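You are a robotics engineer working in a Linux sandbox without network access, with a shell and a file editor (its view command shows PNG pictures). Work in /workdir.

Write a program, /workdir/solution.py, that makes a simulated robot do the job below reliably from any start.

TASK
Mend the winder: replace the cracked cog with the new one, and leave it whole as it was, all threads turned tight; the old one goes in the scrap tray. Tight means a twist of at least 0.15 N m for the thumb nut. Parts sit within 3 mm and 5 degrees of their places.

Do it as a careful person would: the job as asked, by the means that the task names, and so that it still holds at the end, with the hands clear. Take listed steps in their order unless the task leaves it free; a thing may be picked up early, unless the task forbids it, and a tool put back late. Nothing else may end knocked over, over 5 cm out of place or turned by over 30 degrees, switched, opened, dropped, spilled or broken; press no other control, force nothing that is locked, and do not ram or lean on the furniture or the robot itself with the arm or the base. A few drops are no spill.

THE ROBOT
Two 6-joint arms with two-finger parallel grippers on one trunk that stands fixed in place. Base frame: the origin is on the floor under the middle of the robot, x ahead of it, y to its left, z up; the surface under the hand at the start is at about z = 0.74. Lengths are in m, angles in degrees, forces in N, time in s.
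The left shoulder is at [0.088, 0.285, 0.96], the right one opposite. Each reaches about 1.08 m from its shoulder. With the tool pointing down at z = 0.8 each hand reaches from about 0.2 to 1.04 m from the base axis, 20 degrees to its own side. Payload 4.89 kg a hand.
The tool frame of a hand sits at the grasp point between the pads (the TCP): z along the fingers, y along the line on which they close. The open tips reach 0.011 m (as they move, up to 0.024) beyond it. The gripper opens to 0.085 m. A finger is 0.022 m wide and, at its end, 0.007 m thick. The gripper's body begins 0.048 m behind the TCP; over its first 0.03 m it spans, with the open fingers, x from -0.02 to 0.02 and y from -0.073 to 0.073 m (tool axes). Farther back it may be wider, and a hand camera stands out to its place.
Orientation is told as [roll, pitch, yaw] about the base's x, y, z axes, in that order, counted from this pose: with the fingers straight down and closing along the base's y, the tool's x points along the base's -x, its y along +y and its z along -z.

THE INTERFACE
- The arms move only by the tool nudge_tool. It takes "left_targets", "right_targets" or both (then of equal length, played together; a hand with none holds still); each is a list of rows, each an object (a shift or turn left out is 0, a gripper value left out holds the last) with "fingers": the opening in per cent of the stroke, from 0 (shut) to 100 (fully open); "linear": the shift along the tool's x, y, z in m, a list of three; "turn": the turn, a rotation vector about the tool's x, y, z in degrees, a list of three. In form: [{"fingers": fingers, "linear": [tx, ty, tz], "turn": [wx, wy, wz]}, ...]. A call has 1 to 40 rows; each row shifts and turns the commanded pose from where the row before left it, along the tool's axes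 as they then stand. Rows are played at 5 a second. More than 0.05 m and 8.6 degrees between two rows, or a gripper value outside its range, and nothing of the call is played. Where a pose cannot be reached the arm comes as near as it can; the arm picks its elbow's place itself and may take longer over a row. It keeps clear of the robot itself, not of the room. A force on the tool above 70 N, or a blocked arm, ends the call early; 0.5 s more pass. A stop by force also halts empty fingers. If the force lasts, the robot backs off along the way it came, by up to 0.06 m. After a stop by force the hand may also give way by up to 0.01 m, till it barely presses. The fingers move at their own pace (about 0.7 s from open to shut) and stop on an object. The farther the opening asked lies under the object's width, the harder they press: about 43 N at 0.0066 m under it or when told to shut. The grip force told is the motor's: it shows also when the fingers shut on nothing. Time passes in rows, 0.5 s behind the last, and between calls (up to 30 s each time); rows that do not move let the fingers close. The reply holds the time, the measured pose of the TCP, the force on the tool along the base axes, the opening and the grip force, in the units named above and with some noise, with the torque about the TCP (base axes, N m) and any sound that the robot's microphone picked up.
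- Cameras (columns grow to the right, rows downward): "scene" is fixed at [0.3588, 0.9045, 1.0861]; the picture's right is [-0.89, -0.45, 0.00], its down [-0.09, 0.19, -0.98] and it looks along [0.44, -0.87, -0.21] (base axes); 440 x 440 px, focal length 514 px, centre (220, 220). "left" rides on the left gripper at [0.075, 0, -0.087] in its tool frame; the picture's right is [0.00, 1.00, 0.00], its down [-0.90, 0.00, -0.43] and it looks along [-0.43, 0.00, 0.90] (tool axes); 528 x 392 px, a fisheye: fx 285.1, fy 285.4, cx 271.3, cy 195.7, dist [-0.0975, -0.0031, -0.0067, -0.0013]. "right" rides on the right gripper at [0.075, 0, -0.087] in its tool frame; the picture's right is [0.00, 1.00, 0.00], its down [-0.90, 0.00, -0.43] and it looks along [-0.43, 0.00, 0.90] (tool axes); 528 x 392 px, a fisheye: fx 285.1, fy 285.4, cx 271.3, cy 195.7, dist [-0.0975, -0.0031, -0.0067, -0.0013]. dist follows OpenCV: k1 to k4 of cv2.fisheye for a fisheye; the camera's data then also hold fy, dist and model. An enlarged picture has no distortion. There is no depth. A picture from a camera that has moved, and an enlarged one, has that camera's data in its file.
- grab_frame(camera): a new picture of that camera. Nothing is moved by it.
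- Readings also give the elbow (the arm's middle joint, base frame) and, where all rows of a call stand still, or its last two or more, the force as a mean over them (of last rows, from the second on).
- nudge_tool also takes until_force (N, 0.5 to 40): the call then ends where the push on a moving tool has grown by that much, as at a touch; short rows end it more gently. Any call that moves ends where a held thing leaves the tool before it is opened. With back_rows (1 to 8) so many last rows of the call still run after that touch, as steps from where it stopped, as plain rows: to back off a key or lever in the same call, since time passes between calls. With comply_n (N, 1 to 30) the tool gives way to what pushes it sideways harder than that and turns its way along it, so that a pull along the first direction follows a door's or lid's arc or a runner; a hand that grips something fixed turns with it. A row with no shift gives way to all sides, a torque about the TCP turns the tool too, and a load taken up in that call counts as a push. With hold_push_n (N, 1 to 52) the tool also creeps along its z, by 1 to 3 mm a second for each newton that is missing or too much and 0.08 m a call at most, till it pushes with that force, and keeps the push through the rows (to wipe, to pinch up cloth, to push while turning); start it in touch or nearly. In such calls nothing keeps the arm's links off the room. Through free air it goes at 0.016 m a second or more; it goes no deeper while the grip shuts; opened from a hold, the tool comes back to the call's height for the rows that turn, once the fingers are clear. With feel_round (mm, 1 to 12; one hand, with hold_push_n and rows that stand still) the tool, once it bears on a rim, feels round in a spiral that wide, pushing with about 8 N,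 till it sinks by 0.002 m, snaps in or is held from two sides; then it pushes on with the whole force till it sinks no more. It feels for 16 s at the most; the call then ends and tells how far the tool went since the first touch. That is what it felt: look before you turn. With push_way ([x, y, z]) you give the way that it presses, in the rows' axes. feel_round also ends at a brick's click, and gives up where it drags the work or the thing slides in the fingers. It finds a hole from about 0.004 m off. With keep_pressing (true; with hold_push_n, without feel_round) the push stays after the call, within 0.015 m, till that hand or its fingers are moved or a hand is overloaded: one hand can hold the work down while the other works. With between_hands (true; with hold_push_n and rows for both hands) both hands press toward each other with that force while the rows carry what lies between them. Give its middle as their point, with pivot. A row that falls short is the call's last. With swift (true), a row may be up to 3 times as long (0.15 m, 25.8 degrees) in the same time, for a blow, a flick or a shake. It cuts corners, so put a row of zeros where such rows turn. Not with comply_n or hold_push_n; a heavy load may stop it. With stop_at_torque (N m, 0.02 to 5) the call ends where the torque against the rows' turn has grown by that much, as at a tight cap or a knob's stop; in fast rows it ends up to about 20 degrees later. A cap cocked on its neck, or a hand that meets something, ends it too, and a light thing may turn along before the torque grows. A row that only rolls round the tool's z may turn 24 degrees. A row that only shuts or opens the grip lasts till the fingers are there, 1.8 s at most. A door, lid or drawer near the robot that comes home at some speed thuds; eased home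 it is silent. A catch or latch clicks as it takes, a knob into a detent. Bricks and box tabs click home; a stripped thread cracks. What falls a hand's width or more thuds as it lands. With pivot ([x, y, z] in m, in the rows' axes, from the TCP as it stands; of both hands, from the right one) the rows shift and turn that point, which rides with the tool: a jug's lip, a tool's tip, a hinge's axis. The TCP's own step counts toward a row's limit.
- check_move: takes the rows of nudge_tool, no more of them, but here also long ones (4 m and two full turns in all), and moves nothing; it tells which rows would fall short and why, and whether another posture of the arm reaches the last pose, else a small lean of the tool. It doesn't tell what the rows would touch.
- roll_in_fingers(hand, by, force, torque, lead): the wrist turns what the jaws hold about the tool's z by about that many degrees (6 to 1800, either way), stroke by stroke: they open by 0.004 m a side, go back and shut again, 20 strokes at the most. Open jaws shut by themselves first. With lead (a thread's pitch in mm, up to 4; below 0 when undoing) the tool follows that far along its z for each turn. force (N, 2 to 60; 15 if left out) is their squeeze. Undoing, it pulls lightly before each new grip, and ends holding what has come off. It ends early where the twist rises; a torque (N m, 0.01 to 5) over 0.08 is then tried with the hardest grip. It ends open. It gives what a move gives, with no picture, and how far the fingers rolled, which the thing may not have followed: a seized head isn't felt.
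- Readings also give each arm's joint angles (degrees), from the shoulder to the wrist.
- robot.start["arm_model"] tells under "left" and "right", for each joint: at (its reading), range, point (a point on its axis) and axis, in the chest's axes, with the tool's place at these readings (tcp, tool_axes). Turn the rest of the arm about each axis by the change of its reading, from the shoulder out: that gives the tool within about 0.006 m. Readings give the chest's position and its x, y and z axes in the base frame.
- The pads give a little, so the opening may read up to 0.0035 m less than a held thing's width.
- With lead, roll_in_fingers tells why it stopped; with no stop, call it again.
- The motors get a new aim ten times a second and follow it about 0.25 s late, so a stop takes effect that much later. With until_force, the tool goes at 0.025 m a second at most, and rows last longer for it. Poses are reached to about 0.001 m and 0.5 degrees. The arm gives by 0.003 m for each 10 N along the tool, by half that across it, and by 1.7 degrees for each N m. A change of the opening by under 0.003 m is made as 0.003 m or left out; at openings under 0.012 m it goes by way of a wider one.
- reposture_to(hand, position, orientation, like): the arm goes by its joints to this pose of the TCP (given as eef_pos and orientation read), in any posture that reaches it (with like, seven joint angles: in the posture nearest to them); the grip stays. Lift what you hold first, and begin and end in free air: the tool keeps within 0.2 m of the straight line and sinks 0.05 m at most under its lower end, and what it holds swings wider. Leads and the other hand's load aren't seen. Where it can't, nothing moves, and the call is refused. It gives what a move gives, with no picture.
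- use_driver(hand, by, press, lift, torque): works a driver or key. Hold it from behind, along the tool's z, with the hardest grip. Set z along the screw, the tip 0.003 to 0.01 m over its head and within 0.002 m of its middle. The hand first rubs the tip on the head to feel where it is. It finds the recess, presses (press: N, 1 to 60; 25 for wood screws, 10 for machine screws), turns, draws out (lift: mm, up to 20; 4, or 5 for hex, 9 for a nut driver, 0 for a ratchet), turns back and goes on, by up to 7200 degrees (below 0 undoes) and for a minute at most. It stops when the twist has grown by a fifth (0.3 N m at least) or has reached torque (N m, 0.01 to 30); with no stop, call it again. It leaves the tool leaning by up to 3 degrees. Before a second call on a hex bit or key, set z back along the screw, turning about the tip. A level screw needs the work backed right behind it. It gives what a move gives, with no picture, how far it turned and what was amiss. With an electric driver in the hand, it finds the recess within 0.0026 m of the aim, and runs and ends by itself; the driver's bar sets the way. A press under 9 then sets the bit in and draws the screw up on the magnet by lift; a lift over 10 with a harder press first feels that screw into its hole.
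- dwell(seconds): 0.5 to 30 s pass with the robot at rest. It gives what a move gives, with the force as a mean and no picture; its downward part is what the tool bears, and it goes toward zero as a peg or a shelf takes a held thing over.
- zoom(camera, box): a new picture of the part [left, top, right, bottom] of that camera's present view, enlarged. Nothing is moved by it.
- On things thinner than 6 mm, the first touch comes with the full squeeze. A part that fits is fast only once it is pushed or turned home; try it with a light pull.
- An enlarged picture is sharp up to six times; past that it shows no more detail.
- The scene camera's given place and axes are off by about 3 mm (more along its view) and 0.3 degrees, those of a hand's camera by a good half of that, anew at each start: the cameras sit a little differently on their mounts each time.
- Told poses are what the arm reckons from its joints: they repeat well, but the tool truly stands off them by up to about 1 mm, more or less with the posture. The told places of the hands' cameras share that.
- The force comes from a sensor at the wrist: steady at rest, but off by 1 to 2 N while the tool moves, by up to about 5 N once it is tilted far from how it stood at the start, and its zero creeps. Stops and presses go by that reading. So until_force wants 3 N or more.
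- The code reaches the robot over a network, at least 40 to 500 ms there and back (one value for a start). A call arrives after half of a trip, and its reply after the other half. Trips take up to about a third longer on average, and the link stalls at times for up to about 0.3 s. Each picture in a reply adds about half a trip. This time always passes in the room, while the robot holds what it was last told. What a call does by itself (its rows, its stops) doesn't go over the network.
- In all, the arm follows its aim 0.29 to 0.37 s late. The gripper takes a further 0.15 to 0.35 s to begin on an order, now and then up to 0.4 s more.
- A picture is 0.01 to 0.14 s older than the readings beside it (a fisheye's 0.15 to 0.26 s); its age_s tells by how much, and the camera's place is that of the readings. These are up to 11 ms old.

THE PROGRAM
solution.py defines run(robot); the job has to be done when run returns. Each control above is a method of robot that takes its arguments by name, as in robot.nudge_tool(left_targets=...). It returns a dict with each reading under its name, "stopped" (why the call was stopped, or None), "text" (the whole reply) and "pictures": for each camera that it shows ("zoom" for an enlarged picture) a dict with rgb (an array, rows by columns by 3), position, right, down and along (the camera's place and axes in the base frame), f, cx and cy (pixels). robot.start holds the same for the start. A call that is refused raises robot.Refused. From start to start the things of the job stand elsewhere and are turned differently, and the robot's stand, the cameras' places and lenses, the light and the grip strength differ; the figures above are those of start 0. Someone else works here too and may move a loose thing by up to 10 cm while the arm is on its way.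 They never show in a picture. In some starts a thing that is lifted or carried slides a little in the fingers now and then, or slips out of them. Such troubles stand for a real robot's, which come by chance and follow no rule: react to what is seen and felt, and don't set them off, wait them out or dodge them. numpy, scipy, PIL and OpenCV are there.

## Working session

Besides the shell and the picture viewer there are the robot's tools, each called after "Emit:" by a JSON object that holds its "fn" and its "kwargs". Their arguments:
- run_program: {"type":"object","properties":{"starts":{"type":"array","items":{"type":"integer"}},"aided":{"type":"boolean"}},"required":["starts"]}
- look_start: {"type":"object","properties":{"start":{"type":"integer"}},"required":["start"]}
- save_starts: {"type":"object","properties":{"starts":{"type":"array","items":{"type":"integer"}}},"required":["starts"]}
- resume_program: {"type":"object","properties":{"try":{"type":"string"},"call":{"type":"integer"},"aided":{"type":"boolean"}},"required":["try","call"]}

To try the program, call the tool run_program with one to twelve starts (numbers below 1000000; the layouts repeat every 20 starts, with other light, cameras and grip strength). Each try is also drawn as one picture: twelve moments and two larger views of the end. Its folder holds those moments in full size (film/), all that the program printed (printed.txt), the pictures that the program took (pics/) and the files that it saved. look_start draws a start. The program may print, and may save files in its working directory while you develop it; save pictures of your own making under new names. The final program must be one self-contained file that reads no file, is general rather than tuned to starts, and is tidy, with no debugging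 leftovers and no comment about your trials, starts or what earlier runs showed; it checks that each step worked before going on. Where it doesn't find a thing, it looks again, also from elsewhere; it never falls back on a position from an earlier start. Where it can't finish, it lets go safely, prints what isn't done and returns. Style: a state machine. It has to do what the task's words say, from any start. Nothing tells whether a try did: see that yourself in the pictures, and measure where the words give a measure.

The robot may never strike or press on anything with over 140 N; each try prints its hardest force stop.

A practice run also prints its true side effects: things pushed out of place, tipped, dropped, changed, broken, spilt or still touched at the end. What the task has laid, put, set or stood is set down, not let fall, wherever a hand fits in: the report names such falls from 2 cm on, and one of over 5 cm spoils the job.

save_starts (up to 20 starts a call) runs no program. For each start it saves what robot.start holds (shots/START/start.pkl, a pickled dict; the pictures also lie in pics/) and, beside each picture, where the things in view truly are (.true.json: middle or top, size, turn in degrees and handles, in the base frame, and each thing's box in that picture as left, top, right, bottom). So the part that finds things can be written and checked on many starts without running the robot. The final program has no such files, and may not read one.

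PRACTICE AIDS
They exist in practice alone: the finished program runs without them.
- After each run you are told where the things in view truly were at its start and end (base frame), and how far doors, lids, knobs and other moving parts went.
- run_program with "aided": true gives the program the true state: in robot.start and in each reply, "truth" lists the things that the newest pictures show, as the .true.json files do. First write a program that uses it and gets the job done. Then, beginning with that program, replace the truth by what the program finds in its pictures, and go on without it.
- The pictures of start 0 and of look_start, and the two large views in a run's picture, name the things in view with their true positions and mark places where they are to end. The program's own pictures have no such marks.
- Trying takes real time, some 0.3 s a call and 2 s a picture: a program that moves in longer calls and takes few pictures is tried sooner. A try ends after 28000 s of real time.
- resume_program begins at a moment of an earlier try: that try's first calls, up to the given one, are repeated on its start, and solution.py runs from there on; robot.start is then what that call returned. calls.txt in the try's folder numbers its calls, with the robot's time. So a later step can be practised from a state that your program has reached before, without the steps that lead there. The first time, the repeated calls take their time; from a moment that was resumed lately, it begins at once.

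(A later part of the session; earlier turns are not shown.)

```bash
cd /workdir; ls; ls dev dev/src; wc -l dev/src/*; cat dev/src/a_geometry.py dev/src/b_parts.py
```

```text
dev
out
pics
runs
shots
solution.py
start0
dev:
dims.py
e1.py
e10.py
e11.py
e12.py
e13.py
e14.py
e2.py
e3.py
e4.py
e5.py
e6.py
e7.py
e8.py
e9.py
last.sh
lib0.py
mont.py
src
summ.py
vis.py

dev/src:
a_geometry.py
b_parts.py
c_vision.py
d_search.py
  281 dev/src/a_geometry.py
   68 dev/src/b_parts.py
  235 dev/src/c_vision.py
  111 dev/src/d_search.py
  695 total
"""Mend the ball winder: take it apart, swap the cracked cog and build it up again.

Parts are found by colour and then measured by fitting their shapes to the edges in the
hand cameras' pictures.  Poses are 4 x 4 matrices in the base frame; shapes are given in mm.
"""
import cv2
import numpy as np
from scipy.spatial.transform import Rotation

MM = 0.001
TABLE_Z = 0.74
UP = np.array([0.0, 0.0, 1.0])


class Trouble(Exception):
    """A step cannot be finished."""


class Dropped(Trouble):
    """The hand has lost what it held."""


# ---------------------------------------------------------------- poses

def pose(position=(0, 0, 0), turn=(0, 0, 0)):
    """The pose with this position and this rotation vector (degrees)."""
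    T = np.eye(4)
    T[:3, :3] = Rotation.from_rotvec(turn, degrees=True).as_matrix()
    T[:3, 3] = position
    return T


def upright(position, yaw=0.0):
    return pose(position, (0, 0, yaw))


def hand_down(position, yaw=0.0):
    """The tool with its fingers straight down; at yaw 0 its camera is on the robot's side."""
    return upright(position, yaw) @ pose(turn=(0, 180, 0))


def inverse(T):
    return np.linalg.inv(T)


def apply(T, points):
    return np.asarray(points) @ T[:3, :3].T + T[:3, 3]


def shifted(T, shift):
    return pose(shift) @ T


def turned(T, turn, centre):
    """T turned by a rotation vector (degrees, base axes) about a point."""
    return pose(centre, turn) @ pose(-np.asarray(centre)) @ T


def turn_between(A, B):
    """The rotation vector (degrees, base axes) that takes the axes of A to those of B."""
    return Rotation.from_matrix(B[:3, :3] @ A[:3, :3].T).as_rotvec(degrees=True)


def blend(A, B, share):
    return pose(A[:3, 3] + share * (B[:3, 3] - A[:3, 3]), share * turn_between(A, B)) @ pose(-A[:3, 3]) @ A


def yaw_of(T):
    return np.degrees(np.arctan2(-T[0, 1], T[1, 1]))


def tilt_of(T):
    return np.degrees(np.arccos(np.clip(T[2, 2], -1, 1)))


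def wrap(angle, period=360.0):
    return (angle + period / 2) % period - period / 2


def norm(vectors):
    return np.linalg.norm(vectors, axis=-1)


def unit(vectors):
    return vectors / (norm(vectors)[..., None] + 1e-12)


# ---------------------------------------------------------------- shapes

def segments(corners, step=1.2 * MM):
    """Points and directions along a chain of straight lines."""
    rows = []
    for a, b in zip(corners[:-1], corners[1:]):
        n = int(norm(b - a) / step + 1.01)
        points = a + np.outer((np.arange(n) + 0.5) / n, b - a)
        rows.append(np.hstack([points, np.tile(unit(b - a), (n, 1))]))
    return np.vstack(rows)


def circle(radius, z, x=0.0, y=0.0):
    """Points and directions along a level circle."""
    n = int(4.3 * radius + 8.1)
    a = np.arange(n) * 2 * np.pi / n
    c, s, zero = np.cos(a), np.sin(a), np.zeros(n)
    return np.column_stack([(x + radius * c) * MM, (y + radius * s) * MM, zero + z * MM, -s, c, zero])


def teeth(count, root, tip, z):
    """Points and directions along the outline of a cog."""
    a = (np.arange(count + 1)[:, None] + [-0.3, -0.14, 0.14, 0.3]).ravel()[:-3] * 2 * np.pi / count
    r = np.resize([root, tip, tip, root], len(a))
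    return segments(np.column_stack([r * np.cos(a), r * np.sin(a), np.full(len(a), z)]) * MM, 2 * MM)


class Cone:
    """An upright frustum.  `shows` names its crisp edges: bottom, top, sides."""

    def __init__(self, r0, r1, z0, z1, x=0.0, y=0.0, shows="bts", colour=None):
        self.rims = [circle(r, z, x, y) for key, r, z in (("b", r0, z0), ("t", r1, z1)) if key in shows]
        self.r0, self.r1, self.z0, self.z1 = r0 * MM, r1 * MM, z0 * MM, z1 * MM
        self.at = np.array([x, y]) * MM
        self.slope = (r1 - r0) / (z1 - z0)
        self.shows, self.colour = shows, colour

    def edges(self, eye):
        rows = list(self.rims)
        towards = eye[:2] - self.at
        cosine = (self.r0 + self.slope * (eye[2] - self.z0)) / (norm(towards) + 1e-9)
        if "s" in self.shows and abs(cosine) < 1:
            for a in np.arctan2(towards[1], towards[0]) + np.array([-1, 1]) * np.arccos(cosine):
                out = np.array([np.cos(a), np.sin(a)])
                rows.append(segments(np.array([[*(self.at + self.r0 * out), self.z0],
                                               [*(self.at + self.r1 * out), self.z1]])))
        return rows

    def distance(self, p):
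        radius = self.r0 + self.slope * (np.clip(p[..., 2], self.z0, self.z1) - self.z0)
        radial = norm(p[..., :2] - self.at) - radius
        axial = np.maximum(self.z0 - p[..., 2], p[..., 2] - self.z1)
        return np.hypot(np.maximum(radial, 0), np.maximum(axial, 0)) + np.minimum(np.maximum(radial, axial), 0)

    def hides(self, p, ray, skin):
        dz = np.where(abs(ray[:, 2]) < 1e-9, 1e-9, ray[:, 2])
        ta, tb = (self.z0 + skin - p[:, 2]) / dz, (self.z1 - skin - p[:, 2]) / dz
        near, far = np.maximum(np.minimum(ta, tb), 0), np.minimum(np.maximum(ta, tb), 1)
        o, d = p[:, :2] - self.at, ray[:, :2]
        r, dr = self.r0 - skin + self.slope * (p[:, 2] - self.z0), self.slope * dz
        a, b, c = (d * d).sum(1) - dr * dr, (o * d).sum(1) - r * dr, (o * o).sum(1) - r * r
        t = np.array([near, far, np.clip(-b / np.maximum(a, 1e-12), near, far)])
        return (near < far) & ((a * t * t + 2 * b * t + c).min(0) < 0)

    def surface(self, step):
        rows = []
        profile = np.array([[0, 0, self.z0], [self.r0, 0, self.z0], [self.r1, 0, self.z1], [0, 0, self.z1]])
        for r, _, z in np.vstack([profile, segments(profile, step)[:, :3]]):
            a = np.linspace(0, 2 * np.pi, int(2 * np.pi * r / step) + 3)[1:]
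            rows.append(np.column_stack([self.at[0] + r * np.cos(a), self.at[1] + r * np.sin(a), 0 * a + z]))
        return np.vstack(rows)


class Box:
    """A block.  `shows` names its crisp edges: bottom, top, sides."""

    def __init__(self, x, y, z, shows="bts", colour=None):
        self.low, self.high = np.sort([x, y, z]).T * MM
        ring = np.array([[x[i], y[j], 0] for i, j in ((0, 0), (1, 0), (1, 1), (0, 1), (0, 0))]) * MM
        bottom, top = ring + z[0] * MM * UP, ring + z[1] * MM * UP
        chains = {"b": [bottom], "t": [top], "s": [np.array(pair) for pair in zip(bottom[:4], top)]}
        self.lines = [segments(chain) for key in shows for chain in chains[key]]
        self.colour = colour

    def edges(self, eye):
        return self.lines

    def distance(self, p):
        d = np.maximum(self.low - p, p - self.high)
        return norm(np.maximum(d, 0)) + np.minimum(d.max(-1), 0)

    def hides(self, p, ray, skin):
        ray = np.where(abs(ray) < 1e-9, 1e-9, ray)
        ta, tb = (self.low + skin - p) / ray, (self.high - skin - p) / ray
        return np.maximum(np.minimum(ta, tb).max(1), 0) < np.minimum(np.maximum(ta, tb).min(1), 1)

    def surface(self, step):
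        axes = [np.linspace(a, b, int((b - a) / step) + 2) for a, b in zip(self.low, self.high)]
        grid = np.stack(np.meshgrid(*axes), -1).reshape(-1, 3)
        return grid[self.distance(grid) > -1e-6]


class Shape:
    """Solids and further edge lines that make up one rigid thing.

    `period` is the turn about z after which it looks the same (0 if it is round).
    """

    def __init__(self, solids, lines=(), colour=None, step=5 * MM, period=360):
        self.solids, self.lines, self.period = solids, list(lines), period
        self.skins = [solid.surface(step) for solid in solids]
        points = np.vstack(self.skins)
        colours = np.repeat([solid.colour or colour or "" for solid in solids], [len(s) for s in self.skins])
        outside = self.distance(points) > -0.2 * MM
        self.points, self.colours = points[outside], colours[outside]
        self.middle = (points.min(0) + points.max(0)) / 2
        self.radius = norm(points - self.middle).max()

    def edges(self, eye):
        return np.vstack([np.zeros((0, 6))] + self.lines + [row for s in self.solids for row in s.edges(eye)])

    def distance(self, points):
        return np.min([solid.distance(points) for solid in self.solids], axis=0)

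    def normals(self, points):
        return unit(np.stack([self.distance(points + d) - self.distance(points - d) for d in np.eye(3) * MM / 2], -1))

    def hides(self, points, eye):
        """Which points the shape hides from the eye."""
        rays = eye - points
        share = np.clip(((self.middle - points) * rays).sum(1) / (rays * rays).sum(1), 0, 1)
        near = norm(points + share[:, None] * rays - self.middle) < self.radius
        if near.any():
            near[near] = np.any([solid.hides(points[near], rays[near], 0.1 * MM) for solid in self.solids], axis=0)
        return near


class Body:
    """A shape at a pose."""

    def __init__(self, name, shape, T=np.eye(4)):
        self.name, self.shape, self.T = name, shape, T

    @property
    def position(self):
        return self.T[:3, 3]

    @property
    def middle(self):
        return apply(self.T, self.shape.middle)

    @property
    def points(self):
        return apply(self.T, self.shape.points)

    def distance(self, points):
        return self.shape.distance(apply(inverse(self.T), points))

    def hides(self, points, eye):
        back = inverse(self.T)
        return self.shape.hides(apply(back, points), apply(back, eye))


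def carry(bodies, T):
    """Move the bodies as one so that the first comes to T."""
    motion = T @ inverse(bodies[0].T)
    for body in bodies:
        body.T = motion @ body.T


class Terrain:
    """A map of the greatest height near each place on the table."""

    CELL, CORNER, SIZE = 3 * MM, np.array([0.15, -0.8]), (420, 600)

    def __init__(self, bodies, margin):
        heights = np.full(self.SIZE, TABLE_Z, np.float32)
        for body in bodies:
            points = body.points
            np.maximum.at(heights, self.cells(points), points[:, 2])
        heights = cv2.morphologyEx(heights, cv2.MORPH_CLOSE, np.ones((5, 5)))
        width = 2 * round(margin / self.CELL) + 1
        self.heights = cv2.dilate(heights, cv2.getStructuringElement(cv2.MORPH_ELLIPSE, (width, width)))

    @classmethod
    def cells(cls, points):
        index = np.clip(np.round((points[..., :2] - cls.CORNER) / cls.CELL), 0, np.array(cls.SIZE) - 1).astype(int)
        return index[..., 0], index[..., 1]

    def depth(self, points):
        """How far the lowest of these points lies under the terrain."""
        return (self.heights[self.cells(points)] - points[..., 2]).max(-1)


# ---------------------------------------------------------------- the things of the job

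STUD_Y, COG_Y, GEAR_Y = 106.5, -48.4, 30.0


def chamfered(radius, z0, z1, chamfer, y=0.0, colour=None):
    return [Cone(radius, radius, z0, z1 - chamfer, y=y, colour=colour),
            Cone(radius, radius - chamfer, z1 - chamfer, z1, y=y, shows="t", colour=colour)]


def cog_shape(colour):
    return Shape([Cone(16.2, 16.2, 0, 9.9, shows=""), *chamfered(9, 10, 42, 1.2)],
                 [teeth(24, 16.5, 19.5, 10)], colour, 4 * MM, period=15)


def wire_guide():
    """The yarn guide at the base's far corner, as a chain of short rods."""
    path = segments(np.array([[54, -122, 22], [54, -122, 48], [68, -148, 128]]) * MM, 8 * MM)[:, :3] / MM
    return [Cone(2.5, 2.5, z - 4, z + 4, x, y, "") for x, y, z in path] + [Cone(7, 7, 126, 142, 70, -151, "")]


BASE = Shape(
    [Box((-65.3, 65.3), (-135.3, 123.6), (0, 19.5), shows="t", colour="teal"),
     Box((-63, 63), (-133, 121.3), (19.5, 22), shows="", colour="teal"),
     Cone(12, 12, 22, 23.6, y=COG_Y, shows="t"), *chamfered(4, 23.6, 51, 1, COG_Y),
     *chamfered(12, 22, 36, 1.2, -STUD_Y, "teal"), *chamfered(12, 22, 36, 1.2, STUD_Y, "teal"),
     Cone(3.1, 3.1, 36, 51.8, y=-STUD_Y), Cone(3.1, 3.1, 36, 51.8, y=STUD_Y), *wire_guide()], step=7 * MM)
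GEAR = Shape([Cone(60, 60, 0, 10, shows=""), *chamfered(9, 10, 42, 1.2)], step=7 * MM, period=0)
COVER = Shape([Box((-24.15, 24.15), (-121.6, 121.6), (0, 8.9))],
              [circle(r, 8.9, y=y) for r, y in ((3.3, -STUD_Y), (9.6, COG_Y), (9.6, GEAR_Y), (3.3, STUD_Y))],
              "cream", 6 * MM)
NUT = Shape([Cone(6, 6, 0, 2.1, shows=""), Cone(12.25, 12.25, 2.1, 9.6)], [circle(2.9, 9.6)], "yellow", 3 * MM,
            period=0)
CORE = Shape([Cone(25.7, 25.7, 0, 3.1), Cone(18.8, 12.7, 3.1, 91, shows="s"), Cone(15.7, 15.7, 91, 93.6),
              Cone(15.7, 13, 93.6, 95, shows="")], colour="red", period=0)
CRANK = Shape([Cone(12.7, 12.7, 0, 17.6, shows="bs"), Cone(12.7, 12, 17.6, 18.5, shows="t"),
               Box((-6.2, 6.2), (11, 45.3), (12.1, 17.9), shows="bt"), Cone(4, 4, 0, 12.1, y=40, shows="bs"),
               Cone(4.9, 7.9, 17.9, 27, y=40, shows="bs", colour="tan"),
               Cone(7.9, 7.9, 27, 46.3, y=40, shows="ts", colour="tan"),
               Cone(7.9, 6, 46.3, 48, y=40, shows="", colour="tan")], colour="black", step=4 * MM)
TRAY = Shape([Box((-52, 52), (-52, 52), (0, 4), shows=""),
              *(Box(*((s * 51, s * 54.2), (-50, 50))[::order], (4, 24), shows="t")
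                for s in (-1, 1) for order in (-1, 1))], colour="orange", step=7 * MM, period=90)
LEAFLET = Shape([Box((0, 300), (-210, 210), (-2, 0), shows="t", colour="paper"),
                 *(Box(x, y, (0, 0.5), shows="", colour="teal")
                   for x, y in (((16, 32), (-185, -74)), ((56, 72), (-185, -74)), ((25, 50), (-45, 50)),
                                ((192, 220), (95, 170))))], step=10 * MM)
LEAFLET_LEAN = pose((0, 0, 4 * MM), (0, -60, 0))


def finger_tip(opening):
    """How far the finger tips reach beyond the TCP."""
    return np.interp(opening, [0.0, 0.025, 0.05, 0.07, 0.085], [0.024, 0.024, 0.0215, 0.017, 0.011])


def gripper_shape(opening):
    """The gripper with its camera and wrist, in the tool frame."""
    gap, tip = opening / 2 / MM, finger_tip(opening) / MM
    solids = [Box((-21, 21), (-40, 40), (-78, -48)), Cone(42, 42, -200, -70), Cone(60, 60, -300, -200),
              Box((-64, -38), (-18, 18), (-128, -78)), Box((58, 98), (-18, 18), (-125, -88))]
    for s in (-1, 1):
        solids += [Box((-11, 11), (s * gap, s * (gap + 8)), (tip - 38, tip)),
                   Box((-8, 8), (s * gap, s * (gap + 14)), (tip - 38, tip - 6)),
                   Box((-19, 19), (s * (gap - 1), s * (gap + 30)), (tip - 60, tip - 40)),
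                   Box((-19, 19), (s * (gap / 2 + 2), s * (gap / 3 + 59)), (-95, tip - 60))]
    return Shape(solids, step=8 * MM)
```

```bash
cd /workdir; cat dev/src/c_vision.py dev/src/d_search.py; cat dev/vis.py; cat /tmp/t5.py
```

```text
# ---------------------------------------------------------------- pictures

HUES = {"teal": (182, 22, 0.28), "red": (6, 14, 0.42), "orange": (28, 9, 0.68), "yellow": (48, 9, 0.3),
        "tan": (36, 10, 0.18)}  # middle and half width of the hue, least saturation
ALIKE = {"yellow": ["tan"], "tan": ["yellow", "orange", "cream"], "white": ["cream"], "cream": ["white"]}


class View:
    """One picture with its camera and the gripper that shows in it."""

    def __init__(self, picture, mount=np.eye(4), gripper=None):
        self.rgb = np.ascontiguousarray(picture["rgb"])
        self.told = np.eye(4)
        self.told[:3] = np.array([picture[key] for key in ("right", "down", "along", "position")]).T
        self.told[:3, :3] = Rotation.from_matrix(self.told[:3, :3]).as_matrix()
        self.T = self.told @ mount
        self.focal = np.array([picture["f"], picture.get("fy", picture["f"])])
        self.centre = np.array([picture["cx"], picture["cy"]]) - 0.5
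        self.dist = picture["dist"] if picture.get("model") == "fisheye" else None
        self.gripper = gripper
        self._slopes, self._hsv = {}, None

    @property
    def eye(self):
        return self.T[:3, 3]

    def bend(self, angle):
        return angle * np.polyval([*self.dist[::-1], 1], angle * angle)

    def project(self, points, T=None):
        p = apply(inverse(self.T if T is None else T), points)
        if self.dist is None:
            return self.centre + self.focal * p[..., :2] / np.maximum(p[..., 2:], 1e-6)
        r = norm(p[..., :2]) + 1e-12
        angle = np.minimum(np.arctan2(r, p[..., 2]), 1.3)
        return self.centre + self.focal * p[..., :2] * (self.bend(angle) / r)[..., None]

    def rays(self, pixels):
        p = (np.asarray(pixels, float) - self.centre) / self.focal
        if self.dist is not None:
            angles = np.linspace(0, 1.3, 400)
            r = norm(p) + 1e-12
            p = p * (np.tan(np.interp(r, self.bend(angles), angles)) / r)[..., None]
        return unit(np.concatenate([p, np.ones_like(p[..., :1])], -1) @ self.T[:3, :3].T)

    def on_level(self, pixels, z):
        rays = self.rays(pixels)
        return self.eye + rays * ((z - self.eye[2]) / np.minimum(rays[..., 2], -0.02))[..., None]

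    def sees(self, points, bodies=(), border=3):
        """Which points lie in the picture and are hidden neither by a body nor by the gripper."""
        uv = self.project(points)
        seen = ((uv > border) & (uv < np.array(self.rgb.shape[1::-1]) - 1 - border)).all(-1)
        seen &= unit(points - self.eye) @ self.T[:3, 2] > 0.55
        for body in [*bodies, self.gripper]:
            if body is not None and seen.any():
                seen[seen] = ~body.hides(points[seen], self.eye)
        return seen

    def pixel_size(self, point):
        return norm(point - self.eye) / self.focal[0]

    def slopes(self, blur):
        """Products of the colour gradients (xx, xy, yy) at this blur, in units of the grain."""
        blur = round(max(blur, 1.0) * 2) / 2
        if blur not in self._slopes:
            log = np.log(cv2.GaussianBlur(self.rgb.astype(np.float32), (0, 0), blur) + 25)
            colour = log - 0.4 * log.mean(2, keepdims=True)
            dx, dy = (cv2.Scharr(colour, -1, i, 1 - i) * blur / 32 for i in (1, 0))
            products = np.dstack([(a * b).sum(2) for a, b in ((dx, dx), (dx, dy), (dy, dy))])
            grain = np.quantile(products[::3, ::3, 0] + products[::3, ::3, 2], 0.4)
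            self._slopes[blur] = products / (2.5 * grain + 0.006 ** 2)
        return self._slopes[blur]

    def edge_strength(self, uv, normal, blur):
        """How strong an edge with this normal is at these pixels; about 1 is the faintest that counts."""
        xx, xy, yy = np.moveaxis(sample(self.slopes(blur), uv), -1, 0)
        nx, ny = normal[..., 0], normal[..., 1]
        across = xx * nx * nx + 2 * xy * nx * ny + yy * ny * ny
        return np.sqrt(np.maximum(across - 2 * (xx + yy - across), 0))

    def silhouette(self, bodies):
        """The pixels that these bodies cover."""
        mask = np.zeros(self.rgb.shape[:2], np.uint8)
        for body in bodies:
            for skin in body.shape.skins:
                points = apply(body.T, skin)
                uv = self.project(points[unit(points - self.eye) @ self.T[:3, 2] > 0.3])
                if len(uv) > 2:
                    cv2.fillConvexPoly(mask, cv2.convexHull(np.round(uv).astype(np.int32)), 1)
        return cv2.dilate(mask, np.ones((5, 5))) > 0

    def colours(self):
        """Hue, saturation and brightness relative to the table's colour, and the pixels that are of use."""
        if self._hsv is None:
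            rgb = cv2.GaussianBlur(self.rgb.astype(np.float32), (0, 0), 0.8) + 1
            rays = self.rays(np.dstack(np.meshgrid(np.arange(rgb.shape[1]), np.arange(rgb.shape[0]))))
            usable = (rays @ self.T[:3, 2] > 0.58) & (rays[..., 2] < -0.3) & ~self.silhouette([self.gripper])
            pixels = rgb[usable]
            pixels = pixels[pixels.max(1) > np.quantile(pixels.max(1), 0.25)]
            saturation = 1 - pixels.min(1) / pixels.max(1)
            white = np.median(pixels[saturation < np.quantile(saturation, 0.7)], axis=0)
            self._hsv = *cv2.split(cv2.cvtColor(rgb / white, cv2.COLOR_RGB2HSV)), usable
        return self._hsv

    def likeness(self, colour, scene):
        """For each pixel, from -1 to 1, whether it has this colour; 0 where a known thing could be the cause."""
        hue, saturation, value, usable = self.colours()
        if colour in HUES:
            middle, width, least = HUES[colour]
            like = np.minimum((width - abs(wrap(hue - middle))) / 3, (saturation - least) / 0.08)
            like = np.minimum(like, (value - 0.2) / 0.1)
        elif colour == "black":
            like = np.minimum((0.52 - value) / 0.12, (0.42 - saturation) / 0.1)
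        else:
            like = np.minimum((0.3 - saturation) / 0.08, (value - 0.7) / 0.15)
            table = (usable & (like > 0) & ~self.silhouette(scene)).astype(np.float32)
            level = cv2.GaussianBlur(np.dstack([value * table + 1e-3, table + 1e-3])[::4, ::4], (0, 0), 4)
            level = cv2.resize(level[..., 0] / level[..., 1], value.shape[::-1])
            brighter = np.clip((value / level - 1.07) / 0.06, -1, 1)
            like = np.minimum(like, 0.3 + 0.7 * brighter if colour == "white" else 0.4 + 0.3 * brighter)
        like = np.clip(like, -1, 1).astype(np.float32)
        doubles = [body for body in scene if set(body.shape.colours) & {"paper", colour, *ALIKE.get(colour, ())}]
        return np.where(self.silhouette(doubles), np.minimum(like, 0), like) * usable


def sample(image, uv):
    """The image's values at these pixels."""
    flat = uv.reshape(-1, 2).astype(np.float32)
    grid = np.resize(flat, (len(flat) // 1024 + 1, 1024, 2))
    values = cv2.remap(image, grid, None, cv2.INTER_LINEAR)
    return values.reshape(-1, *image.shape[2:])[:len(flat)].reshape(*uv.shape[:-1], *image.shape[2:])


# ---------------------------------------------------------------- fitting shapes to edges

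def visible_edges(view, bodies, scene, most=700):
    """Points on the bodies' edges that the view should show, with their normals in the picture."""
    points, along = [], []
    for body in bodies:
        rows = body.shape.edges(apply(inverse(body.T), view.eye))
        points.append(apply(body.T, rows[:, :3]))
        along.append(rows[:, 3:] @ body.T[:3, :3].T)
    points, along = np.vstack(points), np.vstack(along)
    seen = view.sees(points, [*bodies, *(body for body in scene if body not in bodies)])
    seen &= abs((unit(points - view.eye) * along).sum(1)) < 0.97
    keep = np.flatnonzero(seen)[::int(seen.sum() / most) + 1]
    points, along = points[keep], along[keep]
    tangent = unit(view.project(points + 0.1 * MM * along) - view.project(points))
    return points, tangent[:, ::-1] * [1, -1]


def match_edges(view, points, normals, reach):
    """For each point, the offset (pixels) and the weight of the best edge within reach (pixels)."""
    steps = np.linspace(-1.25, 1.25, 31) * reach
    uv = view.project(points)[:, None] + steps[:, None] * normals[:, None]
    strength = view.edge_strength(uv, normals[:, None], min(reach / 4, 2.5))
    before, here, after = strength[:, :-2], strength[:, 1:-1], strength[:, 2:]
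    peaks = (here >= before) & (here > after) & (here > 1)
    merit = peaks * here / (here + 3) * np.exp(-(steps[1:-1] / reach) ** 2)
    best = (np.arange(len(points)), merit.argmax(1))
    bend = np.minimum(before[best] - 2 * here[best] + after[best], -1e-6)
    offset = steps[1:-1][best[1]] + np.clip((before[best] - after[best]) / (2 * bend), -1, 1) * (steps[1] - steps[0])
    return offset, peaks[best] * here[best] / (here[best] + 3)


def move_bodies(bodies, motion, centre):
    for body in bodies:
        body.T = shifted(turned(body.T, motion[3:], centre), motion[:3] * MM)


def sweep(views, bodies, scene, span, yaws=(0,)):
    """Move the bodies, level and by up to span, to where their edges suit the pictures best."""
    centre = bodies[0].position.copy()
    step = max(span / 14, 0.4 * MM, 0.8 * min(view.pixel_size(centre) for view in views))
    axis = np.arange(-np.ceil(span / step), np.ceil(span / step) + 1) * step
    shifts = np.stack(np.meshgrid(axis, axis, [0]), -1).reshape(-1, 3)
    merit = np.zeros((len(yaws), len(shifts)))
    for view in views:
        points, normals = visible_edges(view, bodies, scene, most=350)
        for i, yaw in enumerate(yaws if len(points) else ()):
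            spun = apply(turned(np.eye(4), yaw * UP, centre), points)
            strength = view.edge_strength(view.project(spun + shifts[:, None]), normals,
                                          0.55 * step / view.pixel_size(centre))
            merit[i] += (strength / (strength + 4)).sum(1)
    i, j = np.unravel_index(merit.argmax(), merit.shape)
    move_bodies(bodies, np.array([*shifts[j] / MM, 0, 0, yaws[i]]), centre)


def fit(views, bodies, scene, freedom, axes=np.eye(3), reaches=(1.6, 1.2, 0.9, 0.7, 0.5, 0.5), mount=None):
    """Move the bodies as one till their edges lie on those in the pictures.

    `freedom` tells how far they may be off, in mm and degrees along and about `axes`.  With
    `mount` (the same for the camera) the views' cameras are corrected as well.  Returns the
    share of the edges that the pictures show.
    """
    spread = np.concatenate([freedom, np.zeros(6) if mount is None else mount]) + 1e-6
    total, share = np.zeros(12), 0.0
    to_base = np.kron(np.eye(2), axes)
    centre = bodies[0].middle
    for reach in reaches:
        normal, gradient = np.diag(spread ** -2.0), -total / spread ** 2
        shown = count = 0
        for view in views:
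            points, normals = visible_edges(view, bodies, scene)
            if len(points) < 8:
                continue
            size = view.pixel_size(centre) / MM
            window = max(reach / size, 1.5 + reach)
            offset, weight = match_edges(view, points, normals, window)
            shown += np.sum((weight > 0) & (abs(offset) < max(0.35 / size, 0.9)))
            count += len(points)
            uv, columns = view.project(points), []
            for k, small in enumerate(0.01 * np.eye(12)):
                if spread[k] < 1e-5:
                    moved = uv
                elif k < 6:
                    motion = to_base @ small[:6]
                    moved = view.project(apply(shifted(turned(np.eye(4), motion[3:], centre), motion[:3] * MM), points))
                else:
                    moved = view.project(points, view.T @ pose(small[6:9] * MM, small[9:]))
                columns.append(((moved - uv) * normals).sum(1) / 0.01)
            slope = np.array(columns).T
            weight = weight / (1 + (2 * offset / window) ** 2) ** 2 / max(0.35 / size, 1.0) ** 2
            normal += slope.T @ (slope * weight[:, None])
            gradient += slope.T @ (offset * weight)
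        step = np.linalg.solve(normal, gradient)
        total += step
        move_bodies(bodies, to_base @ step[:6], centre)
        for view in views:
            view.T = view.T @ pose(step[6:9] * MM, step[9:])
        share = shown / max(count, 30)
    return share


# ---------------------------------------------------------------- searching by colour

class Template:
    """Colour swatches and outline of some bodies, by which to rate many poses of them at once."""

    def __init__(self, bodies, views, scene):
        self.bodies, self.views, self.scene = bodies, views, [body for body in scene if body not in bodies]
        first, rows, names = bodies[0], [], []
        for body in bodies:
            shape, T = body.shape, inverse(first.T) @ body.T
            keep = (shape.colours != "") & (shape.colours != "paper")
            for other in bodies:
                if other is not body:
                    keep &= ~other.hides(body.points, first.middle + UP)
            rows.append(np.hstack([apply(T, shape.points[keep]), shape.normals(shape.points[keep]) @ T[:3, :3].T]))
            names += list(shape.colours[keep])
        keep = np.random.default_rng(0).permutation(len(names))[:260]
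        self.swatches, self.names = np.vstack(rows)[keep], np.array(names)[keep]
        self.maps = [{name: view.likeness(name, self.scene) for name in set(names)} for view in views]
        self.outline = None
        if first.shape in (COVER, LEAFLET):
            edges = first.shape.edges(UP)
            edges = edges[edges[:, 2] > edges[:, 2].max() - 0.2 * MM]
            self.outline = edges[::len(edges) // 150]

    def rate(self, poses, blur=1.5 * MM):
        """About 1 for a pose that suits the pictures, 0 for one out of sight and less for a wrong one."""
        turn, shift = poses[:, :3, :3].transpose(0, 2, 1), poses[:, None, :3, 3]
        points, normals = self.swatches[:, :3] @ turn + shift, self.swatches[:, 3:] @ turn
        merit = np.zeros(len(poses))
        for view, maps in zip(self.views, self.maps):
            facing, uv = np.maximum((unit(view.eye - points) * normals).sum(-1), 0), view.project(points)
            for name, likeness in maps.items():
                mine = self.names == name
                merit += (facing[:, mine] * sample(likeness, uv[:, mine])).sum(1) / (0.25 * len(mine))
            if self.outline is not None:
                line = self.outline[:, :3] @ turn + shift
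                uv = view.project(line)
                normal = unit(view.project(line + MM * self.outline[:, 3:] @ turn) - uv)[..., ::-1] * [1, -1]
                strength = view.edge_strength(uv, normal, blur / view.pixel_size(poses[0, :3, 3]))
                merit += 3 * (strength / (strength + 4) * (sample(view.colours()[3] * 1.0, uv) > 0.5)).mean(1)
        return merit / len(self.views)

    def blobs(self, height, most=5):
        """The places, at this height, of the patches of the main colour whose size suits best."""
        main = max(set(self.names), key=list(self.names).count)
        radius, found = self.bodies[0].shape.radius, []
        for view, maps in zip(self.views, self.maps):
            mask = cv2.morphologyEx((maps[main] > 0.3).astype(np.uint8), cv2.MORPH_OPEN, np.ones((3, 3)))
            mask = cv2.morphologyEx(mask, cv2.MORPH_CLOSE, np.ones((7, 7)))
            _, _, stats, centres = cv2.connectedComponentsWithStats(mask)
            for area, place in zip(stats[1:, cv2.CC_STAT_AREA], view.on_level(centres[1:], height)):
                misfit = abs(np.log(np.sqrt(area) * view.pixel_size(place) / (1.1 * radius)))
                if misfit < 1.3 and Terrain.CORNER[0] < place[0] < 1.3:
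                    found.append((misfit, place))
        return [place for _, place in sorted(found, key=lambda entry: entry[0])[:most * len(self.views)]]

    def distinct(self, poses, merits, most):
        """The best of the poses that differ from each other."""
        shape = self.bodies[0].shape
        marks = shape.middle + shape.radius / 2 * np.array([[0, 0, 1], [0, 0, -1], [0, shape.period > 90, 0]])
        order = np.argsort(-merits)[:40 * most]
        places, keep = marks @ poses[order, :3, :3].transpose(0, 2, 1) + poses[order, None, :3, 3], []
        for i, place in enumerate(places):
            if len(keep) < most and (norm(places[keep] - place).max(1) > min(shape.radius / 3, 0.012)).all():
                keep.append(i)
        return poses[order[keep]]

    def climb(self, poses, wander, most, rounds=14):
        """Improve the poses by ever smaller random steps (mm, degrees) and return the best distinct ones."""
        random, middle = np.random.default_rng(0), self.bodies[0].shape.middle
        merits = np.concatenate([self.rate(poses[i:i + 1000], 4 * MM) for i in range(0, len(poses), 1000)])
        poses = self.distinct(poses, merits, 4 * most)
        for scale in np.geomspace(1, 0.12, rounds):
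            steps = random.normal(size=(len(poses), 40, 6)) * wander * scale
            steps[:, 0] = 0
            tried = np.repeat(poses, 40, axis=0)
            centres = tried[:, :3, :3] @ middle + tried[:, :3, 3] + steps.reshape(-1, 6)[:, :3] * MM
            tried[:, :3, :3] = Rotation.from_rotvec(steps.reshape(-1, 6)[:, 3:], degrees=True).as_matrix() @ tried[:, :3, :3]
            tried[:, :3, 3] = centres - tried[:, :3, :3] @ middle
            merits = self.rate(tried, (1 + 3 * scale) * MM).reshape(-1, 40)
            poses = tried[np.arange(len(poses)) * 40 + merits.argmax(1)]
        return self.distinct(poses, merits.max(1), most)


def spins(shape, step):
    """Turns about z that cover all the looks of a shape."""
    return np.arange(0, shape.period, step) if shape.period else np.zeros(1)


def find_standing(bodies, views, scene):
    """Poses at which the pictures may show the bodies standing on the table, the likeliest first."""
    template, shape = Template(bodies, views, scene), bodies[0].shape
    poses = [upright((x, y, TABLE_Z), yaw) @ pose(-shape.middle * [1, 1, 0])
             for x, y, _ in template.blobs(TABLE_Z + min(shape.middle[2], 0.04)) for yaw in spins(shape, 15)]
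    if not poses:
        return []
    reach = shape.radius / MM / 5
    poses = template.climb(np.array(poses), np.array([reach, reach, 0, 0, 0, 8 * (shape.period > 15)]), 3)
    return [T for T, merit in zip(poses, template.rate(poses)) if merit > 0.1]


def find_leaflet(leaflet, views, scene):
    """The pose of the leaflet that leans behind the work, or None."""
    template = Template([leaflet], views, scene)
    poses = [upright((x, y, TABLE_Z), yaw) @ LEAFLET_LEAN for x in np.arange(0.6, 1.15, 0.02)
             for y in np.arange(-0.3, 0.5, 0.02) for yaw in range(-24, 25, 8)]
    poses = template.climb(np.array(poses), np.array([10, 10, 0, 0, 0, 4]), 3)
    return poses[0] if template.rate(poses)[0] > 0.3 else None


import json,glob,sys,os,pickle
import numpy as np,cv2
def source(names='abc'):
    return ''.join(open(f).read() for f in sorted(glob.glob('/workdir/dev/src/[%s]_*.py'%names)))
def load(f):
    f=f[:-4] if f.endswith('.png') else f
    p=json.load(open(f+'.json')); p['rgb']=cv2.imread(f+'.png')[:,:,::-1]; return p
def draw(S,view,bodies,scene,name,sc=1):
    im=cv2.resize(view.rgb[:,:,::-1],None,fx=sc,fy=sc,interpolation=cv2.INTER_CUBIC).copy()
    P,n=S['visible_edges'](view,bodies,scene,most=5000)
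    for (u,v),k in zip((view.project(P)+.5)*sc-.5,n):
        cv2.circle(im,(int(u*16),int(v*16)),14,(255,0,255),-1,cv2.LINE_AA,4)
    if name: cv2.imwrite(name,im)
    return im
def tool_of(p):
    from scipy.spatial.transform import Rotation
    T=np.eye(4); T[:3,:3]=Rotation.from_euler('xyz',p['ori'],degrees=True).as_matrix()@np.diag([-1,1,-1]); T[:3,3]=p['pos']; return T
def mkview(S,f,M=np.eye(4)):
    p=load(f); v=S['View'](p,M,S['Body']('g',S['gripper_shape'](p['w']),tool_of(p))); v.truth=p.get('truth'); return v
def true_bodies(S,s):
    tr=json.load(open(f'/workdir/out/sv{s}/truth.json')); up=S['upright']; Body=S['Body']
    W=up([*tr['gear cover']['centre'][:2],0.74])
    def B(n,sh,y,z): return Body(n,sh,W@S['pose']([0,y*1e-3,z*1e-3]))
    bs=[B('base',S['BASE'],0,0),B('gear',S['GEAR'],30,24),B('old',S['cog_shape']('yellow'),-48.4,24),B('cover',S['COVER'],0,36),B('n1',S['NUT'],106.5,45),B('n2',S['NUT'],-106.5,45),B('core',S['CORE'],-48.4,54),B('crank',S['CRANK'],30,55)]
    bs.append(Body('new',S['cog_shape']('white'),up([*tr['cog']['centre'][:2],0.74],tr['cog']['yaw']+90)))
    bs.append(Body('tray',S['TRAY'],up([*tr['scrap tray']['centre'][:2],0.74],tr['scrap tray']['yaw'])))
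    return {b.name:b for b in bs},tr
import sys,time; sys.path.insert(0,'dev')
from vis import *
exec(source('abcd')); S=globals()
for s in range(20):
    bs,tr=true_bodies(S,s); L=list(bs.values()); W=L[:8]
    V=[mkview(S,f'out/sv{s}/o{i}w') for i in range(4)]
    out=f'{s:2d}'
    def err(T,T0,p=360): return f'({(T[0,3]-T0[0,3])*1e3:4.0f},{(T[1,3]-T0[1,3])*1e3:4.0f},{wrap(yaw_of(T)-yaw_of(T0),p):4.0f})'
    t=time.time(); T0=W[0].T
    ps=find_standing(W,V[:1],[]); tm=Template(W,V[:1],[])
    out+=' W '+err(ps[0],T0)+str(tm.rate(np.array(ps)).round(2))+f' {time.time()-t:.1f}s'
    carry(W,ps[0]); t=time.time()
    lf=Body('leaflet',LEAFLET); T=find_leaflet(lf,V[:2],W)
    if T is not None:
        lf.T=T; out+=f' L {Template([lf],V[:2],W).rate(T[None])[0]:.2f}'
        if 'leaflet' in tr:
            c=apply(upright(T[:3,3],yaw_of(T)),[0.098,0,0])[:2]-tr['leaflet']['centre'][:2]; out+=f'({c[0]*1e3:.0f},{c[1]*1e3:.0f},{yaw_of(T)-tr["leaflet"]["yaw"]-90:.0f})'
    out+=f' {time.time()-t:.1f}s'
    sc=W+([lf] if T is not None else [])
    for n,p in (('tray',90),('new',15)):
        b=bs[n]; T0=b.T; ps=find_standing([b],V[:2],sc)
        out+=f' {n} '+(err(ps[0],T0,p)+str(Template([b],V[:2],sc).rate(np.array(ps)).round(2)) if ps else 'none'); sc=sc+[b]
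    print(out,flush=True)
```

```bash
cd /workdir; cat dev/lib0.py; cat dev/e14.py | head -150
```

```text
import numpy as np, cv2, json, pickle
from scipy.spatial.transform import Rotation as Rot
R0=np.diag([-1.,1,-1])
def ori2R(o): return Rot.from_euler('xyz',o,degrees=True).as_matrix()@R0
def yawR(y): return ori2R([0,0,y])
class Arm:
    def __init__(s,robot,side):
        s.r=robot; s.side=side; s.last=robot.start
        s.p=np.array(robot.start[side+'_eef_pos']); s.R=ori2R(robot.start[side+'_orientation'])
    def rows(s,p,R,step=0.04,astep=8.0,fingers=None):
        p=np.array(p,float)
        rv=Rot.from_matrix(s.R.T@R).as_rotvec(degrees=True)
        n=int(max(1,np.ceil(np.linalg.norm(p-s.p)/step-1e-9),np.ceil(np.linalg.norm(rv)/astep-1e-9)))
        rows=[];pc=s.p.copy();Rc=s.R.copy();d=(p-s.p)/n
        for i in range(n):
            lin=np.round(Rc.T@(s.p+d*(i+1)-pc),4); tu=np.round(Rot.from_matrix(Rc.T@s.R@Rot.from_rotvec(rv*(i+1)/n,degrees=True).as_matrix()).as_rotvec(degrees=True),2)
            row={'linear':lin.tolist(),'turn':tu.tolist()}
            if fingers is not None: row['fingers']=fingers
            rows.append(row); pc=pc+Rc@lin; Rc=Rc@Rot.from_rotvec(tu,degrees=True).as_matrix()
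        s.p=pc;s.R=Rc
        return rows
    def go(s,p,R=None,step=0.04,fingers=None,astep=8.0,**k):
        rows=s.rows(p,s.R if R is None else R,step,astep,fingers)
        for i in range(0,len(rows),40):
            r=s.play(rows[i:i+40],**k)
            if r['stopped']: break
        return r
    def play(s,rows,**k):
        r=s.r.nudge_tool(**{s.side+'_targets':rows},**k); s.last=r
        if r['stopped']:
            if "row's line" in r['stopped']: s.p=np.array([*s.p[:2],r[s.side+'_eef_pos'][2]]); s.R=ori2R(r[s.side+'_orientation'])
            else: s.sync()
        return r
    def sync(s,r=None):
        r=r or s.last
        s.p=np.array(r[s.side+'_eef_pos']); s.R=ori2R(r[s.side+'_orientation'])
    def show(s,tag='',r=None):
        r=r or s.last; k=s.side
        print(tag,'t',r['t'],'pos',r[k+'_eef_pos'],r[k+'_orientation'],'F',r[k+'_force'],'M',r[k+'_moment'],'w',r[k+'_grip_width'],r[k+'_grip_force'],'stop',r['stopped'])
    def grip(s,f,n=1):
        return s.play([{'fingers':f}]*n)
def save(name,pic):
    cv2.imwrite(name+'.png',pic['rgb'][:,:,::-1])
    json.dump({k:(v.tolist() if hasattr(v,'tolist') else v) for k,v in pic.items() if k!='rgb'},open(name+'.json','w'))
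def project(pic,P):
    P=np.atleast_2d(P)-pic['position']
    x,y,z=P@pic['right'],P@pic['down'],P@pic['along']
    if pic.get('model')=='fisheye':
        r=np.hypot(x,y)+1e-12; th=np.arctan2(r,z); k=pic['dist']
        td=th*(1+k[0]*th**2+k[1]*th**4+k[2]*th**6+k[3]*th**8)
        return np.stack([pic['cx']+pic['f']*td*x/r,pic['cy']+pic['fy']*td*y/r],-1)
    return np.stack([pic['cx']+pic['f']*x/z,pic['cy']+pic.get('fy',pic['f'])*y/z],-1)
def truth(r,name):
    return [t for t in r['truth'] if t['name']==name]
def zoom_at(robot,cam,P,half,name,ref=None):
    ref=ref or robot.grab_frame(camera=cam)['pictures'][cam]
    u,v=project(ref,P)[0]
    H,W=ref['rgb'].shape[:2]
    u=min(max(u,half),W-half); v=min(max(v,half),H-half)
    r=robot.zoom(camera=cam,box=[int(u-half),int(v-half),int(u+half),int(v+half)])
    if name: save(name,r['pictures']['zoom'])
    return r['pictures']['zoom']
def tprint(r,names=None):
    for t in r.get('truth',[]):
        if names is None or t['name'] in names: print('   T',{k:v for k,v in t.items() if k not in('box',)})
import builtins
_log=open('log.txt','w')
def print(*a,**k): builtins.print(*a,file=_log,flush=True)
def tprint(r,names=None):
    for t in r.get('truth',[]):
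        if names is None or t['name'] in names: print('   T',t['name'],t.get('centre'),'yaw',t.get('yaw'),'tilt',t.get('tilt'),t.get('foot_top_z'),{k:v for k,v in t.items() if k not in('box','name','centre','yaw','tilt','foot_top_z','size')} or '')
def extra(r):
    return ' | '.join(l for l in r['text'].split('\n') if not l.startswith(('t:','left_','right_','chest','left joints','right joints')))
def settle(A,p,R=None,n=2):
    p=np.array(p,float); R=A.R if R is None else R
    for i in range(n):
        k=A.side
        e=p-np.array(A.last[k+'_eef_pos']); eR=R@ori2R(A.last[k+'_orientation']).T
        if np.linalg.norm(e)<0.00025 and Rot.from_matrix(eR).magnitude()<0.003: break
        A.go(A.p+e,eR@A.R)
    A.p=p; A.R=R

rng=np.random.default_rng(0)
def fine(A,p,tol=0.00025,n=8):
    p=np.array(p,float); R=A.R
    for i in range(n):
        e=p-np.array(A.last[A.side+'_eef_pos'])
        if np.hypot(e[0],e[1])<tol and abs(e[2])<0.0007: break
        A.go(A.p+e*[1,1,abs(e[2])>0.0005],R@Rot.from_rotvec([*rng.uniform(-.12,.12,2),0],degrees=True).as_matrix() if i>1 else R)
    return i
def run(robot):
    L=Arm(robot,'left'); Rr=Arm(robot,'right')
    Rr.go([0.42,-0.52,1.08],yawR(0),step=0.05)
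    tr={}
    def snap(n,P=None,size=None):
        g=robot.grab_frame(camera='left'); ref=g['pictures']['left']
        for t in g['truth']: tr[t['name']]=t
        meta=dict(pos=L.last['left_eef_pos'],ori=L.last['left_orientation'],w=L.last['left_grip_width'],truth=g['truth'])
        save(n+'w',{**ref,**meta})
        if size:
            z=zoom_at(robot,'left',P,max(33,size/np.linalg.norm(P-ref['position'])*285),None,ref); save(n+'z',{**z,**meta})
    def go(p,yaw):
        rows=L.rows(p,yawR(yaw),0.05,8.4)+[{}]; L.play(rows)
    L.go([*L.p[:2],1.05])
    for i,p in enumerate([(0.62,0.2),(0.62,-0.05),(0.76,-0.05),(0.76,0.25)]):
        go([*p,1.05],0); snap(f'o{i}')
    c=np.array([*tr['gear cover']['centre'][:2],0.785])
    go([c[0],c[1],1.05],0)
    for i,(d,yaw,t) in enumerate([((0,-0.04),-90,0.03),((0.02,0),0,0),((0,0.11),90,0.06)]):
        go([c[0]+d[0],c[1]+d[1],0.93],yaw); snap(f'c{i}',c+[0,t,0],0.07 if yaw else 0.125)
    g=np.array(tr['cog']['centre']); go([c[0],c[1],0.95],0); go([g[0],g[1],0.95],0); go([g[0]-0.01,g[1],0.92],0); snap('g',g,0.04)
    json.dump(tr,open('truth.json','w'))
```

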